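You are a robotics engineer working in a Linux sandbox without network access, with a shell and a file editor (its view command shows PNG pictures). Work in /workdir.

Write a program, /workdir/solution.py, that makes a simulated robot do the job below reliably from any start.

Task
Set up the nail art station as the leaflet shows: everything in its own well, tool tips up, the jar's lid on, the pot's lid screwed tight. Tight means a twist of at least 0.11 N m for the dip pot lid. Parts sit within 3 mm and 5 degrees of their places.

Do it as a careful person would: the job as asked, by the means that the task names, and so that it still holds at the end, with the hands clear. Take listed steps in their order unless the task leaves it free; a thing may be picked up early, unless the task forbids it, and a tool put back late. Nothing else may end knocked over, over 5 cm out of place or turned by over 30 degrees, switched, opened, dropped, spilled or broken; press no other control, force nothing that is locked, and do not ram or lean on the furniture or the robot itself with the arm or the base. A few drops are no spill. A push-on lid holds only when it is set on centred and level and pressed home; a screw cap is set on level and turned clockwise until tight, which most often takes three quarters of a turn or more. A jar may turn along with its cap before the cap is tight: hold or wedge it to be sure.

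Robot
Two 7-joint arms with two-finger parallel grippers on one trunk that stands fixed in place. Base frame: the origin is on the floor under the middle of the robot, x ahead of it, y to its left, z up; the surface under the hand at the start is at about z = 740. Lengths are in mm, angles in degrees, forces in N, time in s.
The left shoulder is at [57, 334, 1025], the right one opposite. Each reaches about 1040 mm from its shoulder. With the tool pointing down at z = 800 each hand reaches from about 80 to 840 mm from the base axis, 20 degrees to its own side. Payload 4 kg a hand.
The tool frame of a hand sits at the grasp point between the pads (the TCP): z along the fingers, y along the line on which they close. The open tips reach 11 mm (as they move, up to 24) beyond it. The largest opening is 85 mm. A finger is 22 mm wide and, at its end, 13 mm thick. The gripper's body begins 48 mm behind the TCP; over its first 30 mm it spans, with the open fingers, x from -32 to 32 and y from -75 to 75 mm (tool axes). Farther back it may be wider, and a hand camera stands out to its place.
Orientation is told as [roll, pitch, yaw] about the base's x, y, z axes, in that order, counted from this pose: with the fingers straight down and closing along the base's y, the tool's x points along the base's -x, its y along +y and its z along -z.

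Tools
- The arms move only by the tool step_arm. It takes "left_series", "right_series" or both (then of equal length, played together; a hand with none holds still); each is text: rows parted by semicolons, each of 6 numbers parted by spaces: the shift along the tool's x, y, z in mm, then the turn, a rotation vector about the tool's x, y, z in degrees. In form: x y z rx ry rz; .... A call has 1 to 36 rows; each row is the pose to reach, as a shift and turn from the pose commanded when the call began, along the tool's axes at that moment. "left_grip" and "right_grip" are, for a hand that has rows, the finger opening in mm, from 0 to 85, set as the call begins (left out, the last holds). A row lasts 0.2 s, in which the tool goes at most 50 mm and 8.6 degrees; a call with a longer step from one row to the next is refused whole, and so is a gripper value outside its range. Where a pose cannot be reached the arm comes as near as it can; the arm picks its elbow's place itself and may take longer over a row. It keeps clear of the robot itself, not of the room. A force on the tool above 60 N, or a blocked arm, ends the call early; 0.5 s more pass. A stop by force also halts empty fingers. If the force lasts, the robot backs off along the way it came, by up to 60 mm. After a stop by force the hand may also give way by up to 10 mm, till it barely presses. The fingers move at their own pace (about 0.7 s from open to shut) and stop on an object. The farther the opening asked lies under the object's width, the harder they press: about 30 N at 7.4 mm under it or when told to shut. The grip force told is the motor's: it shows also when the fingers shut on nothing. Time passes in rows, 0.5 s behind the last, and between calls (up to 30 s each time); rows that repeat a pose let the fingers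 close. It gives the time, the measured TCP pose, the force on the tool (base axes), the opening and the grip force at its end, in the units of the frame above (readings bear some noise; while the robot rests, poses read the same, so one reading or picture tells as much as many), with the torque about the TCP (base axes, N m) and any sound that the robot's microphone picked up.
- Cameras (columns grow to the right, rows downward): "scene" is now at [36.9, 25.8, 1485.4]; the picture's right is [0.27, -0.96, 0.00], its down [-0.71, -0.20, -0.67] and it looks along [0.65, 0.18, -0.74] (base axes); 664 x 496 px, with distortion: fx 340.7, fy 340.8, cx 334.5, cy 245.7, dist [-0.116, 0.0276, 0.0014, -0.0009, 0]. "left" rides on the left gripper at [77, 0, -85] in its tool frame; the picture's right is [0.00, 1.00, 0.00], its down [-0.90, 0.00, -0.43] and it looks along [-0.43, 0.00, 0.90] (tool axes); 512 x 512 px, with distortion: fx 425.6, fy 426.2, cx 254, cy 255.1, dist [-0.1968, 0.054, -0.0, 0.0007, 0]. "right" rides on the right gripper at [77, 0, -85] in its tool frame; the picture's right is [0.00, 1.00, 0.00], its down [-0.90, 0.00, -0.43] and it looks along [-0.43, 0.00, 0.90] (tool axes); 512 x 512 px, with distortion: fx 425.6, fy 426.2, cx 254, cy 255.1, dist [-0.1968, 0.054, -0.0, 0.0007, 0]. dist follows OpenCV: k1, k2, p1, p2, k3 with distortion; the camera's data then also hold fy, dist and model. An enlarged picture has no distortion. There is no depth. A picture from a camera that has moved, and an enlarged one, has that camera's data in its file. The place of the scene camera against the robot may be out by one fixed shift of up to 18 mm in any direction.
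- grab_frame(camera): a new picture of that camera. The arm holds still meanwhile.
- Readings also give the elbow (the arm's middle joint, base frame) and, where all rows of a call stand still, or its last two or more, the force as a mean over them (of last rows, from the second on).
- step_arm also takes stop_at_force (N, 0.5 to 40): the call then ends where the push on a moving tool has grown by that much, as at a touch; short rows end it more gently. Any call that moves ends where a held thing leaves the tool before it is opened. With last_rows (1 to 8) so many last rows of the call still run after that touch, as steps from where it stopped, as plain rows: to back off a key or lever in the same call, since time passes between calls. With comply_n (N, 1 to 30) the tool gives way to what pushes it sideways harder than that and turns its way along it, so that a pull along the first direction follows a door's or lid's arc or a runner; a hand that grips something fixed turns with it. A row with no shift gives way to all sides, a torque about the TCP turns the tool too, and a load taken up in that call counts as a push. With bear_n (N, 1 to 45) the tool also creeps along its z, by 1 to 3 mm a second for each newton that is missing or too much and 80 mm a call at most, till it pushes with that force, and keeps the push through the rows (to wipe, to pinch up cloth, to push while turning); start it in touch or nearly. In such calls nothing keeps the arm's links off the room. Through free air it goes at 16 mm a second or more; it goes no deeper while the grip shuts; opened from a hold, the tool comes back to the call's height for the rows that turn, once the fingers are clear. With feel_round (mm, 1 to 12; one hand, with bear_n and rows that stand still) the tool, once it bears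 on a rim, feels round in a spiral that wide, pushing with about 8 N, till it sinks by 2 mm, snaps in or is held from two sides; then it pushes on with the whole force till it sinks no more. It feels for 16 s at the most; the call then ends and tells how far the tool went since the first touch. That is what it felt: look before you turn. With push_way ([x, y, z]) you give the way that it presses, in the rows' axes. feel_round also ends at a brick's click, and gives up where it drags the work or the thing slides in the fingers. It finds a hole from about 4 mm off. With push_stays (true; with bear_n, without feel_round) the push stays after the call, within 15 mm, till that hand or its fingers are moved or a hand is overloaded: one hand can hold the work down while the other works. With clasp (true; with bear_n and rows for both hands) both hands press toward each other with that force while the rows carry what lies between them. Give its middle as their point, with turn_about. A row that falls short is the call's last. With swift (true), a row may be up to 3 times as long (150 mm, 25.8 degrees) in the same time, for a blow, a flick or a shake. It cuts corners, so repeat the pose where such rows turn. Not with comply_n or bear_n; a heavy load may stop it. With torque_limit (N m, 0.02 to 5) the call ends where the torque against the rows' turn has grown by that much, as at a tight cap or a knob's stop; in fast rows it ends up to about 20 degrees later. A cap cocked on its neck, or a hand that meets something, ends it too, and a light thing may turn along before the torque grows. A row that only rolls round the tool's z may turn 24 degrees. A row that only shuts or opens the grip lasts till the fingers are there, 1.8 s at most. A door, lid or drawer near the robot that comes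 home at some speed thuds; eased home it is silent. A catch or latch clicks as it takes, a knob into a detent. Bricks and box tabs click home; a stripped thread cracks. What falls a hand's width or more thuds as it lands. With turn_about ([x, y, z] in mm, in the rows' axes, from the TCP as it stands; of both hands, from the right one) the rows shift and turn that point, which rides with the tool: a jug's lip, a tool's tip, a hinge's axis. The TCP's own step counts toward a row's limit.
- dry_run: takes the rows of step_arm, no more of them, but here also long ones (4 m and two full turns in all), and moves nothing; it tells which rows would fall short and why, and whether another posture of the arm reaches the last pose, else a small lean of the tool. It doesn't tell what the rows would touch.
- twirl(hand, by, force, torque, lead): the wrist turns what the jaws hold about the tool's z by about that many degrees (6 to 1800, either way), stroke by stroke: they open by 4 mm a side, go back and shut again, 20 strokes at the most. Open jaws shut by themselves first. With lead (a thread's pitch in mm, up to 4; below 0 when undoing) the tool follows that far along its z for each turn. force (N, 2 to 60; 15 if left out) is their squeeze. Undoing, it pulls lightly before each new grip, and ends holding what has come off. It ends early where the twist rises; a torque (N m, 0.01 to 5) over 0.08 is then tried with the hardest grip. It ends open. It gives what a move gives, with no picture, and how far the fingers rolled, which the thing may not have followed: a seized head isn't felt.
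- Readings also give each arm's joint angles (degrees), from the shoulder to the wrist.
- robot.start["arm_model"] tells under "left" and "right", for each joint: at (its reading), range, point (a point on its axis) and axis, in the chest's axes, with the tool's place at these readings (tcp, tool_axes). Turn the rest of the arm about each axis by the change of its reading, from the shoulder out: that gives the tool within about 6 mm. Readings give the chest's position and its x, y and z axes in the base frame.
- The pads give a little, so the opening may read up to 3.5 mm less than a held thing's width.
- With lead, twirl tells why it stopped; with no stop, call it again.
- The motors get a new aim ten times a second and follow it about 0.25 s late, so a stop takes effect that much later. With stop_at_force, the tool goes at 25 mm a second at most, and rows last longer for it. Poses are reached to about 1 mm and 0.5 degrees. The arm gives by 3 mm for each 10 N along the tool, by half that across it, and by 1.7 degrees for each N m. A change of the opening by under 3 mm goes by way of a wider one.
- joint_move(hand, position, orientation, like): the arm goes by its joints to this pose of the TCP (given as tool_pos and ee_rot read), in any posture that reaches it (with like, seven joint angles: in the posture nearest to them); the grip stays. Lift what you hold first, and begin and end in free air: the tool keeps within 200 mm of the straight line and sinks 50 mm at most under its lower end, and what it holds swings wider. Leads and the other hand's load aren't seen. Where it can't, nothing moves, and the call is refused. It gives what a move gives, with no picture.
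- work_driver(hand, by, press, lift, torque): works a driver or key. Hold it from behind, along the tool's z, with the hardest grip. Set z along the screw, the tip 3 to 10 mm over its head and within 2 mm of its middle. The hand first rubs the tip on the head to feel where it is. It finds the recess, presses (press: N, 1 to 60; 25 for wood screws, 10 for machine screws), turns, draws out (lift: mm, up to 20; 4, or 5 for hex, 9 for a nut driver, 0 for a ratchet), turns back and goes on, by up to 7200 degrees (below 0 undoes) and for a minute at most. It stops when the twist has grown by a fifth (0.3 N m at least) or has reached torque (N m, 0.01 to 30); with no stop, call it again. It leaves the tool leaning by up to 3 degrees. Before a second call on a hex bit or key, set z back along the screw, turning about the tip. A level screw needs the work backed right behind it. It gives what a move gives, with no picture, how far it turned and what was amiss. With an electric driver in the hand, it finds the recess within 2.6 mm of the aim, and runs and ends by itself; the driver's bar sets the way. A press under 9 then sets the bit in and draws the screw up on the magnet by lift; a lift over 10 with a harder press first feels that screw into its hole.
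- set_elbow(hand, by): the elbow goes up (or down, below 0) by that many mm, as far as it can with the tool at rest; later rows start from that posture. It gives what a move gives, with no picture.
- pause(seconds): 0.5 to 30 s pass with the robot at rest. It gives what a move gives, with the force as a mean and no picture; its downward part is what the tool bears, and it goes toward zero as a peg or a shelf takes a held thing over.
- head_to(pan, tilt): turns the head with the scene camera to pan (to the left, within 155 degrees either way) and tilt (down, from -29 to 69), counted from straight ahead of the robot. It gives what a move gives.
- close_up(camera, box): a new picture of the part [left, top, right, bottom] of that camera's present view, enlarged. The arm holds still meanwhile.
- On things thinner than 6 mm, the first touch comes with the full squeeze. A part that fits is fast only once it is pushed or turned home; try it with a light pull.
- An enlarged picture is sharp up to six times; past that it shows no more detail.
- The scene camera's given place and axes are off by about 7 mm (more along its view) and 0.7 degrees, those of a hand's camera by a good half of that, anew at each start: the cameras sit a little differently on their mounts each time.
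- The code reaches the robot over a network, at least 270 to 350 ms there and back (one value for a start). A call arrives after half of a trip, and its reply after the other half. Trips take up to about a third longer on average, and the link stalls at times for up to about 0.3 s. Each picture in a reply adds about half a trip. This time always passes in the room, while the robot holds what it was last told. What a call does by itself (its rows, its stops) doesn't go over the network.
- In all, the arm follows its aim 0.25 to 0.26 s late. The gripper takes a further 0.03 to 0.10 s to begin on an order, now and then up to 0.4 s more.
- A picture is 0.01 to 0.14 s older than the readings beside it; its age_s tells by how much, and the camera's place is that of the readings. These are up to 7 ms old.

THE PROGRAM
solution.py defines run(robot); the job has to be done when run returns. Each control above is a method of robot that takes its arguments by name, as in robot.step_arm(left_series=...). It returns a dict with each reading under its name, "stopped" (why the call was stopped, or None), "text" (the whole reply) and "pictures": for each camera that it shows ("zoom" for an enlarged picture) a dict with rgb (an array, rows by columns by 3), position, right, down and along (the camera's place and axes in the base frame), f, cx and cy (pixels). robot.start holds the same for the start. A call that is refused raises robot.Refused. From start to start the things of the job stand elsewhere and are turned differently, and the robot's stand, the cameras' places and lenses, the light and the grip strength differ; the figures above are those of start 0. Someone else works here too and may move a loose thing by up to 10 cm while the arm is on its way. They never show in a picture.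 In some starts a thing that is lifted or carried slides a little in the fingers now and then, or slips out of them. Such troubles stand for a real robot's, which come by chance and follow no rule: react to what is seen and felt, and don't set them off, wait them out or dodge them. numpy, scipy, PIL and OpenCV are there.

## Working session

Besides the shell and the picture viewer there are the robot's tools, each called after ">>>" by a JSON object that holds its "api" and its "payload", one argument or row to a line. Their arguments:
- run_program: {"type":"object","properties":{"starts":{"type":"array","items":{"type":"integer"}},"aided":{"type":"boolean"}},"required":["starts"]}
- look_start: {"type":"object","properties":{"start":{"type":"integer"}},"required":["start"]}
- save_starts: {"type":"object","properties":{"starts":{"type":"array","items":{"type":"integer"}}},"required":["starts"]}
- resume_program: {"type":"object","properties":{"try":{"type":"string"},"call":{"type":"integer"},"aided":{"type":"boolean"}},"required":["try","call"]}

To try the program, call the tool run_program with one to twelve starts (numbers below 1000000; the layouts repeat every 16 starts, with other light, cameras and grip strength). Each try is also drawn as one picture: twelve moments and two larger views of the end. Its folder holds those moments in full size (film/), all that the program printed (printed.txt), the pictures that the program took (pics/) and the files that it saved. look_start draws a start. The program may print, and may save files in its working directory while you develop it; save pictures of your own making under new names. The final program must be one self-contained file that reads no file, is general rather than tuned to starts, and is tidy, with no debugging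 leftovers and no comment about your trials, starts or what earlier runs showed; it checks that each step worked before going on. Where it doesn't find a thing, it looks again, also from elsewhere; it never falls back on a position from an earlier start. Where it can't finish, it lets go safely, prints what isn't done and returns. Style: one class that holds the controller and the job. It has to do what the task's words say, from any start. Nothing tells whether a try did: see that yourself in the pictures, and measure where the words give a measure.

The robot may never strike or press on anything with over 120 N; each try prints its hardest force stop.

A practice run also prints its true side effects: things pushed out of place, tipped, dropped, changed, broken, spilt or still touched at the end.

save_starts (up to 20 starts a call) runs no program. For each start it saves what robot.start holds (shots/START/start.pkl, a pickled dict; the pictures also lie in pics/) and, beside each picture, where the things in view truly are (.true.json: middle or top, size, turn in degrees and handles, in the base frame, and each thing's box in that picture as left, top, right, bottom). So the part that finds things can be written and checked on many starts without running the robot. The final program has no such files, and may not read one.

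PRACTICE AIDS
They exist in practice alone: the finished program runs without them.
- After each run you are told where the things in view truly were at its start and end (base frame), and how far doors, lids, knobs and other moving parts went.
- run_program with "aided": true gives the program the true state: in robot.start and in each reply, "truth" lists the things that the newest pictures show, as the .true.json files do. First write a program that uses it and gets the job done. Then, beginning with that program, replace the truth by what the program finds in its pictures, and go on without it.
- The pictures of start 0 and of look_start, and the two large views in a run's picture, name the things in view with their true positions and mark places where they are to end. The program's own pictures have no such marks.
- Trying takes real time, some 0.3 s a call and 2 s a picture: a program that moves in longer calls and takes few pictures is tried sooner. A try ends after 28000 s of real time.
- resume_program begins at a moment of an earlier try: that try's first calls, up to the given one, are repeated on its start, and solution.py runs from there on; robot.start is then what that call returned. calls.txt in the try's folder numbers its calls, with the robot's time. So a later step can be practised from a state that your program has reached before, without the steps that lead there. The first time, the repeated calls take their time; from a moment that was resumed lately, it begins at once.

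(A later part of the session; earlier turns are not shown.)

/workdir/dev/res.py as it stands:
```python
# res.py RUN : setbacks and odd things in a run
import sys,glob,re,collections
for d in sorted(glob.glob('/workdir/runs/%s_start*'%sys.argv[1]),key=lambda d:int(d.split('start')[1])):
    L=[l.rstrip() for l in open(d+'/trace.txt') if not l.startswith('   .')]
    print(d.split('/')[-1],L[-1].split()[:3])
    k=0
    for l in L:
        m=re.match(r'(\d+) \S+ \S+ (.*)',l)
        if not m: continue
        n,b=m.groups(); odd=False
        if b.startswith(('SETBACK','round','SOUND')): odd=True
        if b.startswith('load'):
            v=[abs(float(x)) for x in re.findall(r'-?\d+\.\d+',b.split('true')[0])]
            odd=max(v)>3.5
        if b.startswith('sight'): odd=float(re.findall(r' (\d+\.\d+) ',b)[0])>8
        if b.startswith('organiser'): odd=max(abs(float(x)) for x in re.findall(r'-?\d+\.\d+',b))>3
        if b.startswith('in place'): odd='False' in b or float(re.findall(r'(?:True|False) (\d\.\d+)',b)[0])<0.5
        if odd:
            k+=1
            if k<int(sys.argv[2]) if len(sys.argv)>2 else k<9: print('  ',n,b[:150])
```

>>> {"api": "run_program", "payload": {
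  "starts": [32,24,46,31,33,34,35,36],
  "aided": true
}}

```text
start 32: the program ran to its end; ended at 1203 s after 288 calls; force stops 0; side effects: st pot lid on the floor; st jar lid on the floor; picture: runs/015_start32/film.png
truly, at the start (base frame, mm): desk organiser middle [557.0, 99.0, 757.0], turned -100.0 degrees; amber polish bottle middle [722.0, -94.0, 778.0], turned -38.0 degrees; ivory polish bottle middle [535.0, -231.0, 778.0], turned 176.0 degrees; jade polish bottle middle [463.0, -186.0, 778.0], turned -52.0 degrees; cocoa polish bottle middle [477.0, -115.0, 778.0], turned 53.0 degrees; mixing saucer middle [598.0, -145.0, 749.0], turned 79.0 degrees; dip pot middle [745.0, 239.0, 772.0], turned 168.0 degrees; wipes jar middle [694.0, 526.0, 769.0], turned 154.0 degrees; wipes jar lid middle [743.0, 114.0, 755.0], turned -135.0 degrees; marbling tool middle [618.0, 350.0, 758.0], turned -98.0 degrees; striping brush middle [615.0, 310.0, 758.0], turned -98.0 degrees; flat brush middle [622.0, 390.0, 758.0], turned -98.0 degrees; dip pot lid middle [704.0, -207.0, 747.0], turned 166.0 degrees; brush rest middle [606.0, 352.0, 749.0], turned -98.0 degrees
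truly, at the end (base frame, mm): desk organiser middle [557.0, 99.0, 757.0], turned -100.0 degrees; amber polish bottle middle [722.0, -94.0, 778.0], turned -38.0 degrees; ivory polish bottle middle [535.0, -231.0, 778.0], turned 176.0 degrees; jade polish bottle middle [463.0, -186.0, 778.0], turned -52.0 degrees; cocoa polish bottle middle [477.0, -115.0, 778.0], turned 53.0 degrees; mixing saucer middle [598.0, -145.0, 749.0], turned 79.0 degrees; dip pot middle [617.0, 200.0, 784.0], turned 80.0 degrees; wipes jar middle [602.0, 124.0, 783.0], turned 128.0 degrees; wipes jar lid middle [383.0, -14.0, 15.0], turned -144.0 degrees; marbling tool middle [618.0, 350.0, 758.0], turned -98.0 degrees; striping brush middle [615.0, 310.0, 758.0], turned -98.0 degrees; flat brush middle [622.0, 390.0, 758.0], turned -98.0 degrees; teal mailer right front ear middle [465.0, 624.0, 741.0], turned to -0.0 degrees (shut 90.0, open 0.0); teal mailer right inner wall middle [543.0, 554.0, 741.0], turned to -0.0 degrees (shut 90.0, open 0.0); teal mailer right wall top middle [543.0, 585.0, 741.0], turned to -0.0 degrees (shut 90.0, open 0.0); teal mailer right outer wall middle [543.0, 615.0, 741.0], turned to -0.0 degrees (shut 90.0, open 0.0)
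truly, parts that move: teal mailer right front ear turns from 90 (shut) to 0 (open) degrees: -0 at the start, -0 to -0 on the way, -0 at the end; teal mailer right inner wall turns from 90 (shut) to 0 (open) degrees: -0 at the start, -0 to -0 on the way, -0 at the end; teal mailer right wall top turns from 90 (shut) to 0 (open) degrees: -0 at the start, -0 to -0 on the way, -0 at the end; teal mailer right lid wing turns from 90 (shut) to 0 (open) degrees: 0 at the start, 0 to 0 on the way, 0 at the end; teal mailer right back ear turns from 90 (shut) to 0 (open) degrees: 0 at the start, 0 to 0 on the way, 0 at the end; teal mailer right outer wall turns from 90 (shut) to 0 (open) degrees: -0 at the start, -0 to -0 on the way, -0 at the end
79 jar lid it was moved
99 jar lid it is not where it was
112 jar lid no hand can get hold of it
144 jar lid it was not found
too many

start 24: the program ran to its end; ended at 885 s after 411 calls; force stops 0; side effects: none; picture: runs/015_start24/film.png
truly, at the start (base frame, mm): desk organiser middle [517.0, 100.0, 757.0], turned 0.0 degrees; amber polish bottle middle [383.0, -105.0, 778.0], turned 163.0 degrees; ivory polish bottle middle [567.0, -58.0, 778.0], turned 36.0 degrees; jade polish bottle middle [652.0, -161.0, 778.0], turned -123.0 degrees; cocoa polish bottle middle [505.0, -233.0, 778.0], turned 92.0 degrees; mixing saucer middle [486.0, -158.0, 749.0], turned 24.0 degrees; dip pot middle [682.0, 277.0, 772.0], turned 38.0 degrees; wipes jar middle [852.0, 305.0, 769.0], turned 9.0 degrees; wipes jar lid middle [582.0, 403.0, 755.0], turned 10.0 degrees; marbling tool middle [429.0, 305.0, 758.0], turned -85.0 degrees; striping brush middle [436.0, 266.0, 758.0], turned -85.0 degrees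; flat brush middle [423.0, 345.0, 758.0], turned -85.0 degrees; dip pot lid middle [612.0, -258.0, 747.0], turned 119.0 degrees; brush rest middle [417.0, 304.0, 749.0], turned -85.0 degrees; teal mailer right inner wall middle [493.0, 504.0, 741.0], turned to -0.0 degrees (shut 90.0, open 0.0); teal mailer right wall top middle [493.0, 535.0, 741.0], turned to -0.0 degrees (shut 90.0, open 0.0)
truly, at the end (base frame, mm): desk organiser middle [517.0, 100.0, 757.0], turned 0.0 degrees; amber polish bottle middle [400.0, 58.0, 794.0], turned 178.0 degrees; ivory polish bottle middle [454.0, 58.0, 794.0], turned 1.0 degrees; jade polish bottle middle [506.0, 58.0, 794.0], turned 177.0 degrees; cocoa polish bottle middle [558.0, 58.0, 794.0], turned 138.0 degrees; mixing saucer middle [624.0, 60.0, 776.0], turned 0.0 degrees; dip pot middle [407.0, 140.0, 784.0], turned 0.0 degrees; wipes jar middle [486.0, 140.0, 783.0], turned 115.0 degrees; wipes jar lid middle [486.0, 140.0, 820.0], turned -19.0 degrees; marbling tool middle [557.0, 145.0, 813.0], turned -31.0 degrees; striping brush middle [597.0, 145.0, 816.0], turned -16.0 degrees; flat brush middle [636.0, 145.0, 811.0], turned 1.0 degrees; dip pot lid middle [407.0, 140.0, 814.0], turned -1.0 degrees; wrist rest middle [433.0, -520.0, 757.0], turned -92.0 degrees; teal mailer right outer wall middle [493.0, 565.0, 741.0], turned to -0.0 degrees (shut 90.0, open 0.0); teal mailer right wall top middle [493.0, 535.0, 741.0], turned to -0.0 degrees (shut 90.0, open 0.0)
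truly, parts that move: teal mailer right inner wall turns from 90 (shut) to 0 (open) degrees: -0 at the start, -0 to -0 on the way, -0 at the end; teal mailer right wall top turns from 90 (shut) to 0 (open) degrees: -0 at the start, -0 to -0 on the way, -0 at the end; teal mailer right outer wall turns from 90 (shut) to 0 (open) degrees: -0 at the start, -0 to -0 on the way, -0 at the end; teal mailer right front ear turns from 90 (shut) to 0 (open) degrees: -0 at the start, -0 to -0 on the way, -0 at the end; teal mailer right back ear turns from 90 (shut) to 0 (open) degrees: 0 at the start, 0 to 0 on the way, 0 at the end
296 flat brush a move was refused: row 1 steps farther than a row can; nothing moved
not done: []

start 46: the program ran to its end; ended at 973 s after 415 calls; force stops 0; side effects: none; picture: runs/015_start46/film.png
truly, at the start (base frame, mm): desk organiser middle [598.0, 140.0, 757.0], turned -90.0 degrees; amber polish bottle middle [465.0, 42.0, 778.0], turned 136.0 degrees; ivory polish bottle middle [592.0, -138.0, 778.0], turned 167.0 degrees; jade polish bottle middle [600.0, -72.0, 778.0], turned -99.0 degrees; cocoa polish bottle middle [717.0, 119.0, 778.0], turned -94.0 degrees; mixing saucer middle [670.0, -68.0, 749.0], turned 28.0 degrees; dip pot middle [780.0, 201.0, 772.0], turned 153.0 degrees; wipes jar middle [673.0, 522.0, 769.0], turned 157.0 degrees; wipes jar lid middle [783.0, 329.0, 755.0], turned 115.0 degrees; marbling tool middle [546.0, 414.0, 758.0], turned -88.0 degrees; striping brush middle [551.0, 374.0, 758.0], turned -88.0 degrees; flat brush middle [544.0, 454.0, 758.0], turned -88.0 degrees; dip pot lid middle [672.0, -179.0, 747.0], turned 120.0 degrees; brush rest middle [534.0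, 414.0, 749.0], turned -88.0 degrees; pleated filter middle [648.0, -365.0, 750.0], turned -94.0 degrees; wrist rest middle [533.0, -420.0, 757.0], turned -92.0 degrees
truly, at the end (base frame, mm): desk organiser middle [598.0, 140.0, 757.0], turned -90.0 degrees; amber polish bottle middle [557.0, 258.0, 794.0], turned 91.0 degrees; ivory polish bottle middle [557.0, 205.0, 794.0], turned -91.0 degrees; jade polish bottle middle [557.0, 151.0, 794.0], turned -179.0 degrees; cocoa polish bottle middle [556.0, 99.0, 794.0], turned -109.0 degrees; mixing saucer middle [558.0, 32.0, 776.0], turned -90.0 degrees; dip pot middle [638.0, 250.0, 784.0], turned 90.0 degrees; wipes jar middle [639.0, 172.0, 783.0], turned 145.0 degrees; wipes jar lid middle [639.0, 172.0, 820.0], turned 118.0 degrees; marbling tool middle [643.0, 99.0, 813.0], turned -61.0 degrees; striping brush middle [643.0, 59.0, 816.0], turned -75.0 degrees; flat brush middle [643.0, 20.0, 811.0], turned -90.0 degrees; dip pot lid middle [638.0, 250.0, 814.0], turned 0.0 degrees; dust collector case middle [583.0, -670.0, 780.0], turned -90.0 degrees; teal mailer right front ear middle [515.0, 674.0, 741.0], turned to -0.0 degrees (shut 90.0, open 0.0); wrist rest middle [533.0, -420.0, 757.0], turned -92.0 degrees
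truly, parts that move: teal mailer right front ear turns from 90 (shut) to 0 (open) degrees: -0 at the start, -0 to -0 on the way, -0 at the end; teal mailer right inner wall turns from 90 (shut) to 0 (open) degrees: -0 at the start, -0 to -0 on the way, -0 at the end; teal mailer right wall top turns from 90 (shut) to 0 (open) degrees: -0 at the start, -0 to -0 on the way, -0 at the end; teal mailer right back ear turns from 90 (shut) to 0 (open) degrees: 0 at the start, 0 to 0 on the way, 0 at the end
56 pot it was moved
not done: []

start 31: the program ran to its end; ended at 802 s after 361 calls; force stops 0; side effects: none; picture: runs/015_start31/film.png
truly, at the start (base frame, mm): desk organiser middle [508.0, -1.0, 757.0], turned -94.0 degrees; amber polish bottle middle [690.0, -89.0, 778.0], turned -85.0 degrees; ivory polish bottle middle [529.0, -218.0, 778.0], turned 102.0 degrees; jade polish bottle middle [542.0, -361.0, 778.0], turned 149.0 degrees; cocoa polish bottle middle [371.0, 41.0, 778.0], turned -107.0 degrees; mixing saucer middle [617.0, -271.0, 749.0], turned -124.0 degrees; dip pot middle [624.0, 238.0, 772.0], turned 35.0 degrees; wipes jar middle [643.0, 325.0, 769.0], turned -36.0 degrees; wipes jar lid middle [679.0, -4.0, 755.0], turned 8.0 degrees; marbling tool middle [472.0, 248.0, 758.0], turned -98.0 degrees; striping brush middle [469.0, 208.0, 758.0], turned -98.0 degrees; flat brush middle [476.0, 288.0, 758.0], turned -98.0 degrees; dip pot lid middle [411.0, -224.0, 747.0], turned 134.0 degrees; brush rest middle [460.0, 250.0, 749.0], turned -98.0 degrees; teal mailer right inner wall middle [493.0, 454.0, 741.0], turned to -0.0 degrees (shut 90.0, open 0.0); teal mailer right wall top middle [493.0, 485.0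, 741.0], turned to -0.0 degrees (shut 90.0, open 0.0)
truly, at the end (base frame, mm): desk organiser middle [508.0, -1.0, 757.0], turned -94.0 degrees; amber polish bottle middle [475.0, 119.0, 794.0], turned -73.0 degrees; ivory polish bottle middle [471.0, 67.0, 794.0], turned 177.0 degrees; jade polish bottle middle [468.0, 15.0, 794.0], turned -96.0 degrees; cocoa polish bottle middle [464.0, -38.0, 794.0], turned -110.0 degrees; mixing saucer middle [461.0, -105.0, 776.0], turned -94.0 degrees; dip pot middle [556.0, 105.0, 784.0], turned -94.0 degrees; wipes jar middle [551.0, 28.0, 783.0], turned -77.0 degrees; wipes jar lid middle [551.0, 28.0, 820.0], turned 37.0 degrees; marbling tool middle [550.0, -44.0, 813.0], turned -124.0 degrees; striping brush middle [548.0, -83.0, 816.0], turned -109.0 degrees; flat brush middle [545.0, -123.0, 811.0], turned -94.0 degrees; dip pot lid middle [556.0, 105.0, 814.0], turned -5.0 degrees; wrist rest middle [433.0, -570.0, 757.0], turned -92.0 degrees; teal mailer right outer wall middle [493.0, 515.0, 741.0], turned to -0.0 degrees (shut 90.0, open 0.0); teal mailer right front ear middle [415.0, 524.0, 741.0], turned to -0.0 degrees (shut 90.0, open 0.0)
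truly, parts that move: teal mailer right inner wall turns from 90 (shut) to 0 (open) degrees: -0 at the start, -0 to -0 on the way, -0 at the end; teal mailer right wall top turns from 90 (shut) to 0 (open) degrees: -0 at the start, -0 to -0 on the way, -0 at the end; teal mailer right outer wall turns from 90 (shut) to 0 (open) degrees: -0 at the start, -0 to -0 on the way, -0 at the end; teal mailer right front ear turns from 90 (shut) to 0 (open) degrees: -0 at the start, -0 to -0 on the way, -0 at the end; teal mailer right lid wing turns from 90 (shut) to 0 (open) degrees: 0 at the start, 0 to 0 on the way, 0 at the end
37 jar it was moved
not done: []

start 33: the program ran to its end; ended at 912 s after 424 calls; force stops 0; side effects: none; picture: runs/015_start33/film.png
truly, at the start (base frame, mm): desk organiser middle [459.0, 52.0, 757.0], turned -85.0 degrees; amber polish bottle middle [448.0, -176.0, 778.0], turned -53.0 degrees; ivory polish bottle middle [623.0, -73.0, 778.0], turned 147.0 degrees; jade polish bottle middle [334.0, -141.0, 778.0], turned -125.0 degrees; cocoa polish bottle middle [631.0, -165.0, 778.0], turned 76.0 degrees; mixing saucer middle [582.0, -281.0, 749.0], turned 25.0 degrees; dip pot middle [626.0, 231.0, 772.0], turned 42.0 degrees; wipes jar middle [347.0, 449.0, 769.0], turned -177.0 degrees; wipes jar lid middle [559.0, 383.0, 755.0], turned 81.0 degrees; marbling tool middle [442.0, 321.0, 758.0], turned -74.0 degrees; striping brush middle [456.0, 283.0, 758.0], turned -74.0 degrees; flat brush middle [429.0, 359.0, 758.0], turned -74.0 degrees; dip pot lid middle [378.0, -253.0, 747.0], turned 118.0 degrees; brush rest middle [430.0, 318.0, 749.0], turned -74.0 degrees; teal mailer right inner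 wall middle [443.0, 505.0, 741.0], turned to -0.0 degrees (shut 90.0, open 0.0); teal mailer right wall top middle [443.0, 535.0, 741.0], turned to -0.0 degrees (shut 90.0, open 0.0)
truly, at the end (base frame, mm): desk organiser middle [459.0, 52.0, 757.0], turned -85.0 degrees; amber polish bottle middle [407.0, 164.0, 794.0], turned -33.0 degrees; ivory polish bottle middle [412.0, 113.0, 794.0], turned -176.0 degrees; jade polish bottle middle [416.0, 60.0, 794.0], turned -85.0 degrees; cocoa polish bottle middle [421.0, 8.0, 794.0], turned 126.0 degrees; mixing saucer middle [428.0, -60.0, 776.0], turned -85.0 degrees; dip pot middle [488.0, 165.0, 784.0], turned -85.0 degrees; wipes jar middle [496.0, 86.0, 783.0], turned 158.0 degrees; wipes jar lid middle [497.0, 85.0, 820.0], turned 72.0 degrees; marbling tool middle [507.0, 16.0, 813.0], turned -114.0 degrees; striping brush middle [510.0, -24.0, 816.0], turned -100.0 degrees; flat brush middle [514.0, -64.0, 811.0], turned -85.0 degrees; dip pot lid middle [488.0, 165.0, 814.0], turned -42.0 degrees; wrist rest middle [383.0, -520.0, 757.0], turned -92.0 degrees; pleated filter middle [498.0, -580.0, 750.0], turned -85.0 degrees; teal mailer right outer wall middle [443.0, 566.0, 741.0], turned to -0.0 degrees (shut 90.0, open 0.0)
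truly, parts that move: teal mailer right inner wall turns from 90 (shut) to 0 (open) degrees: -0 at the start, -0 to -0 on the way, -0 at the end; teal mailer right wall top turns from 90 (shut) to 0 (open) degrees: -0 at the start, -0 to -0 on the way, -0 at the end; teal mailer right outer wall turns from 90 (shut) to 0 (open) degrees: -0 at the start, -0 to -0 on the way, -0 at the end; teal mailer right front ear turns from 90 (shut) to 0 (open) degrees: -0 at the start, -0 to -0 on the way, -0 at the end; teal mailer right back ear turns from 90 (shut) to 0 (open) degrees: 0 at the start, 0 to 0 on the way, 0 at the end
not done: []

start 34: the program ran to its end; ended at 830 s after 356 calls; force stops 0; side effects: none; picture: runs/015_start34/film.png
truly, at the start (base frame, mm): desk organiser middle [504.0, 8.0, 757.0], turned -91.0 degrees; amber polish bottle middle [755.0, -181.0, 778.0], turned -176.0 degrees; ivory polish bottle middle [531.0, -251.0, 778.0], turned -155.0 degrees; jade polish bottle middle [716.0, -257.0, 778.0], turned 152.0 degrees; cocoa polish bottle middle [528.0, -191.0, 778.0], turned -170.0 degrees; mixing saucer middle [708.0, -59.0, 749.0], turned -42.0 degrees; dip pot middle [654.0, 153.0, 772.0], turned -94.0 degrees; wipes jar middle [676.0, 407.0, 769.0], turned -99.0 degrees; wipes jar lid middle [511.0, 414.0, 755.0], turned 14.0 degrees; marbling tool middle [582.0, 293.0, 758.0], turned -57.0 degrees; striping brush middle [607.0, 261.0, 758.0], turned -57.0 degrees; flat brush middle [559.0, 326.0, 758.0], turned -57.0 degrees; dip pot lid middle [452.0, -235.0, 747.0], turned 98.0 degrees; brush rest middle [572.0, 286.0, 749.0], turned -57.0 degrees; pleated filter middle [598.0, -465.0, 750.0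], turned -94.0 degrees; wrist rest middle [483.0, -520.0, 757.0], turned -92.0 degrees
truly, at the end (base frame, mm): desk organiser middle [504.0, 8.0, 757.0], turned -91.0 degrees; amber polish bottle middle [465.0, 127.0, 794.0], turned -117.0 degrees; ivory polish bottle middle [464.0, 74.0, 794.0], turned -90.0 degrees; jade polish bottle middle [463.0, 22.0, 794.0], turned -91.0 degrees; cocoa polish bottle middle [461.0, -31.0, 794.0], turned 144.0 degrees; mixing saucer middle [463.0, -98.0, 776.0], turned -91.0 degrees; dip pot middle [546.0, 117.0, 784.0], turned -91.0 degrees; wipes jar middle [545.0, 39.0, 783.0], turned -128.0 degrees; wipes jar lid middle [544.0, 39.0, 820.0], turned -16.0 degrees; marbling tool middle [549.0, -32.0, 813.0], turned -120.0 degrees; striping brush middle [549.0, -72.0, 816.0], turned -106.0 degrees; flat brush middle [548.0, -112.0, 811.0], turned -91.0 degrees; dip pot lid middle [546.0, 117.0, 814.0], turned -36.0 degrees; wrist rest middle [483.0, -520.0, 757.0], turned -92.0 degrees; teal mailer right front ear middle [465.0, 574.0, 741.0], turned to -0.0 degrees (shut 90.0, open 0.0); teal mailer right outer wall middle [543.0, 565.0, 741.0], turned to -0.0 degrees (shut 90.0, open 0.0)
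truly, parts that move: teal mailer right front ear turns from 90 (shut) to 0 (open) degrees: -0 at the start, -0 to -0 on the way, -0 at the end; teal mailer right outer wall turns from 90 (shut) to 0 (open) degrees: -0 at the start, -0 to -0 on the way, -0 at the end; teal mailer right wall top turns from 90 (shut) to 0 (open) degrees: -0 at the start, -0 to -0 on the way, -0 at the end; teal mailer right inner wall turns from 90 (shut) to 0 (open) degrees: -0 at the start, -0 to -0 on the way, -0 at the end; teal mailer right lid wing turns from 90 (shut) to 0 (open) degrees: 0 at the start, 0 to 0 on the way, 0 at the end; teal mailer right back ear turns from 90 (shut) to 0 (open) degrees: 0 at the start, 0 to 0 on the way, 0 at the end
not done: []

start 35: the program ran to its end; ended at 838 s after 353 calls; force stops 0; side effects: none; picture: runs/015_start35/film.png
truly, at the start (base frame, mm): desk organiser middle [394.0, -4.0, 757.0], turned -95.0 degrees; amber polish bottle middle [377.0, -233.0, 778.0], turned -26.0 degrees; ivory polish bottle middle [632.0, -244.0, 778.0], turned 57.0 degrees; jade polish bottle middle [304.0, -255.0, 778.0], turned -116.0 degrees; cocoa polish bottle middle [452.0, -204.0, 778.0], turned -144.0 degrees; mixing saucer middle [528.0, -270.0, 749.0], turned 107.0 degrees; dip pot middle [547.0, 21.0, 772.0], turned 134.0 degrees; wipes jar middle [592.0, 351.0, 769.0], turned -135.0 degrees; wipes jar lid middle [575.0, 196.0, 755.0], turned -127.0 degrees; marbling tool middle [405.0, 296.0, 758.0], turned -58.0 degrees; striping brush middle [429.0, 264.0, 758.0], turned -58.0 degrees; flat brush middle [382.0, 329.0, 758.0], turned -58.0 degrees; dip pot lid middle [707.0, -293.0, 747.0], turned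 179.0 degrees; brush rest middle [395.0, 289.0, 749.0], turned -58.0 degrees; pleated filter middle [448.0, -515.0, 750.0], turned -94.0 degrees; station leaflet middle [766.0, 69.0, 873.0], turned -92.0 degrees
truly, at the end (base frame, mm): desk organiser middle [394.0, -4.0, 757.0], turned -95.0 degrees; amber polish bottle middle [363.0, 117.0, 794.0], turned 2.0 degrees; ivory polish bottle middle [359.0, 64.0, 794.0], turned 175.0 degrees; jade polish bottle middle [354.0, 12.0, 794.0], turned 175.0 degrees; cocoa polish bottle middle [349.0, -39.0, 794.0], turned -133.0 degrees; mixing saucer middle [345.0, -108.0, 776.0], turned -95.0 degrees; dip pot middle [444.0, 102.0, 784.0], turned 85.0 degrees; wipes jar middle [437.0, 24.0, 783.0], turned -170.0 degrees; wipes jar lid middle [437.0, 25.0, 820.0], turned -133.0 degrees; marbling tool middle [436.0, -48.0, 813.0], turned -124.0 degrees; striping brush middle [432.0, -87.0, 816.0], turned -110.0 degrees; flat brush middle [429.0, -127.0, 811.0], turned -94.0 degrees; dip pot lid middle [444.0, 102.0, 814.0], turned 31.0 degrees; pleated filter middle [448.0, -515.0, 750.0], turned -94.0 degrees; teal mailer right back ear middle [471.0, 524.0, 741.0], turned to 0.0 degrees (shut 90.0, open 0.0); pleated filter middle [448.0, -630.0, 750.0], turned -85.0 degrees
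truly, parts that move: teal mailer right back ear turns from 90 (shut) to 0 (open) degrees: 0 at the start, 0 to 0 on the way, 0 at the end; teal mailer back wall turns from 90 (shut) to 0 (open) degrees: -0 at the start, -0 to -0 on the way, -0 at the end; teal mailer right outer wall turns from 90 (shut) to 0 (open) degrees: -0 at the start, -0 to -0 on the way, -0 at the end; teal mailer right lid wing turns from 90 (shut) to 0 (open) degrees: 0 at the start, 0 to 0 on the way, 0 at the end; teal mailer right inner wall turns from 90 (shut) to 0 (open) degrees: -0 at the start, -0 to -0 on the way, -0 at the end; teal mailer right wall top turns from 90 (shut) to 0 (open) degrees: -0 at the start, -0 to -0 on the way, -0 at the end
not done: []

start 36: the program ran to its end; ended at 858 s after 406 calls; force stops 0; side effects: none; picture: runs/015_start36/film.png
truly, at the start (base frame, mm): desk organiser middle [443.0, 171.0, 757.0], turned -91.0 degrees; amber polish bottle middle [534.0, -34.0, 778.0], turned -23.0 degrees; ivory polish bottle middle [591.0, 233.0, 778.0], turned -29.0 degrees; jade polish bottle middle [490.0, -189.0, 778.0], turned 67.0 degrees; cocoa polish bottle middle [361.0, -179.0, 778.0], turned 176.0 degrees; mixing saucer middle [574.0, -146.0, 749.0], turned 36.0 degrees; dip pot middle [547.0, 513.0, 772.0], turned 9.0 degrees; wipes jar middle [698.0, 423.0, 769.0], turned 165.0 degrees; wipes jar lid middle [591.0, 45.0, 755.0], turned 27.0 degrees; marbling tool middle [505.0, 407.0, 758.0], turned -73.0 degrees; striping brush middle [520.0, 369.0, 758.0], turned -73.0 degrees; flat brush middle [492.0, 444.0, 758.0], turned -73.0 degrees; dip pot lid middle [611.0, 165.0, 747.0], turned 162.0 degrees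; teal mailer right inner wall middle [443.0, 605.0, 741.0], turned to -0.0 degrees (shut 90.0, open 0.0); teal mailer right wall top middle [443.0, 635.0, 741.0], turned to -0.0 degrees (shut 90.0, open 0.0); teal mailer right back ear middle [521.0, 674.0, 741.0], turned to 0.0 degrees (shut 90.0, open 0.0)
truly, at the end (base frame, mm): desk organiser middle [443.0, 171.0, 757.0], turned -91.0 degrees; amber polish bottle middle [404.0, 289.0, 794.0], turned -24.0 degrees; ivory polish bottle middle [402.0, 236.0, 794.0], turned -92.0 degrees; jade polish bottle middle [401.0, 185.0, 794.0], turned 89.0 degrees; cocoa polish bottle middle [400.0, 132.0, 794.0], turned -140.0 degrees; mixing saucer middle [401.0, 64.0, 776.0], turned -91.0 degrees; dip pot middle [485.0, 279.0, 784.0], turned -90.0 degrees; wipes jar middle [485.0, 202.0, 783.0], turned 178.0 degrees; wipes jar lid middle [485.0, 203.0, 820.0], turned 57.0 degrees; marbling tool middle [487.0, 130.0, 813.0], turned -121.0 degrees; striping brush middle [485.0, 90.0, 816.0], turned -106.0 degrees; flat brush middle [485.0, 49.0, 811.0], turned -92.0 degrees; dip pot lid middle [485.0, 279.0, 814.0], turned 28.0 degrees; dust collector case middle [433.0, -670.0, 780.0], turned -90.0 degrees; teal mailer right inner wall middle [443.0, 605.0, 741.0], turned to -0.0 degrees (shut 90.0, open 0.0); pleated filter middle [498.0, -480.0, 750.0], turned -85.0 degrees
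truly, parts that move: teal mailer right inner wall turns from 90 (shut) to 0 (open) degrees: -0 at the start, -0 to -0 on the way, -0 at the end; teal mailer right wall top turns from 90 (shut) to 0 (open) degrees: -0 at the start, -0 to -0 on the way, -0 at the end; teal mailer right back ear turns from 90 (shut) to 0 (open) degrees: 0 at the start, 0 to 0 on the way, 0 at the end; teal mailer right outer wall turns from 90 (shut) to 0 (open) degrees: -0 at the start, -0 to -0 on the way, -0 at the end; teal mailer right lid wing turns from 90 (shut) to 0 (open) degrees: 0 at the start, 0 to 0 on the way, 0 at the end
37 jar it was moved
not done: []
```

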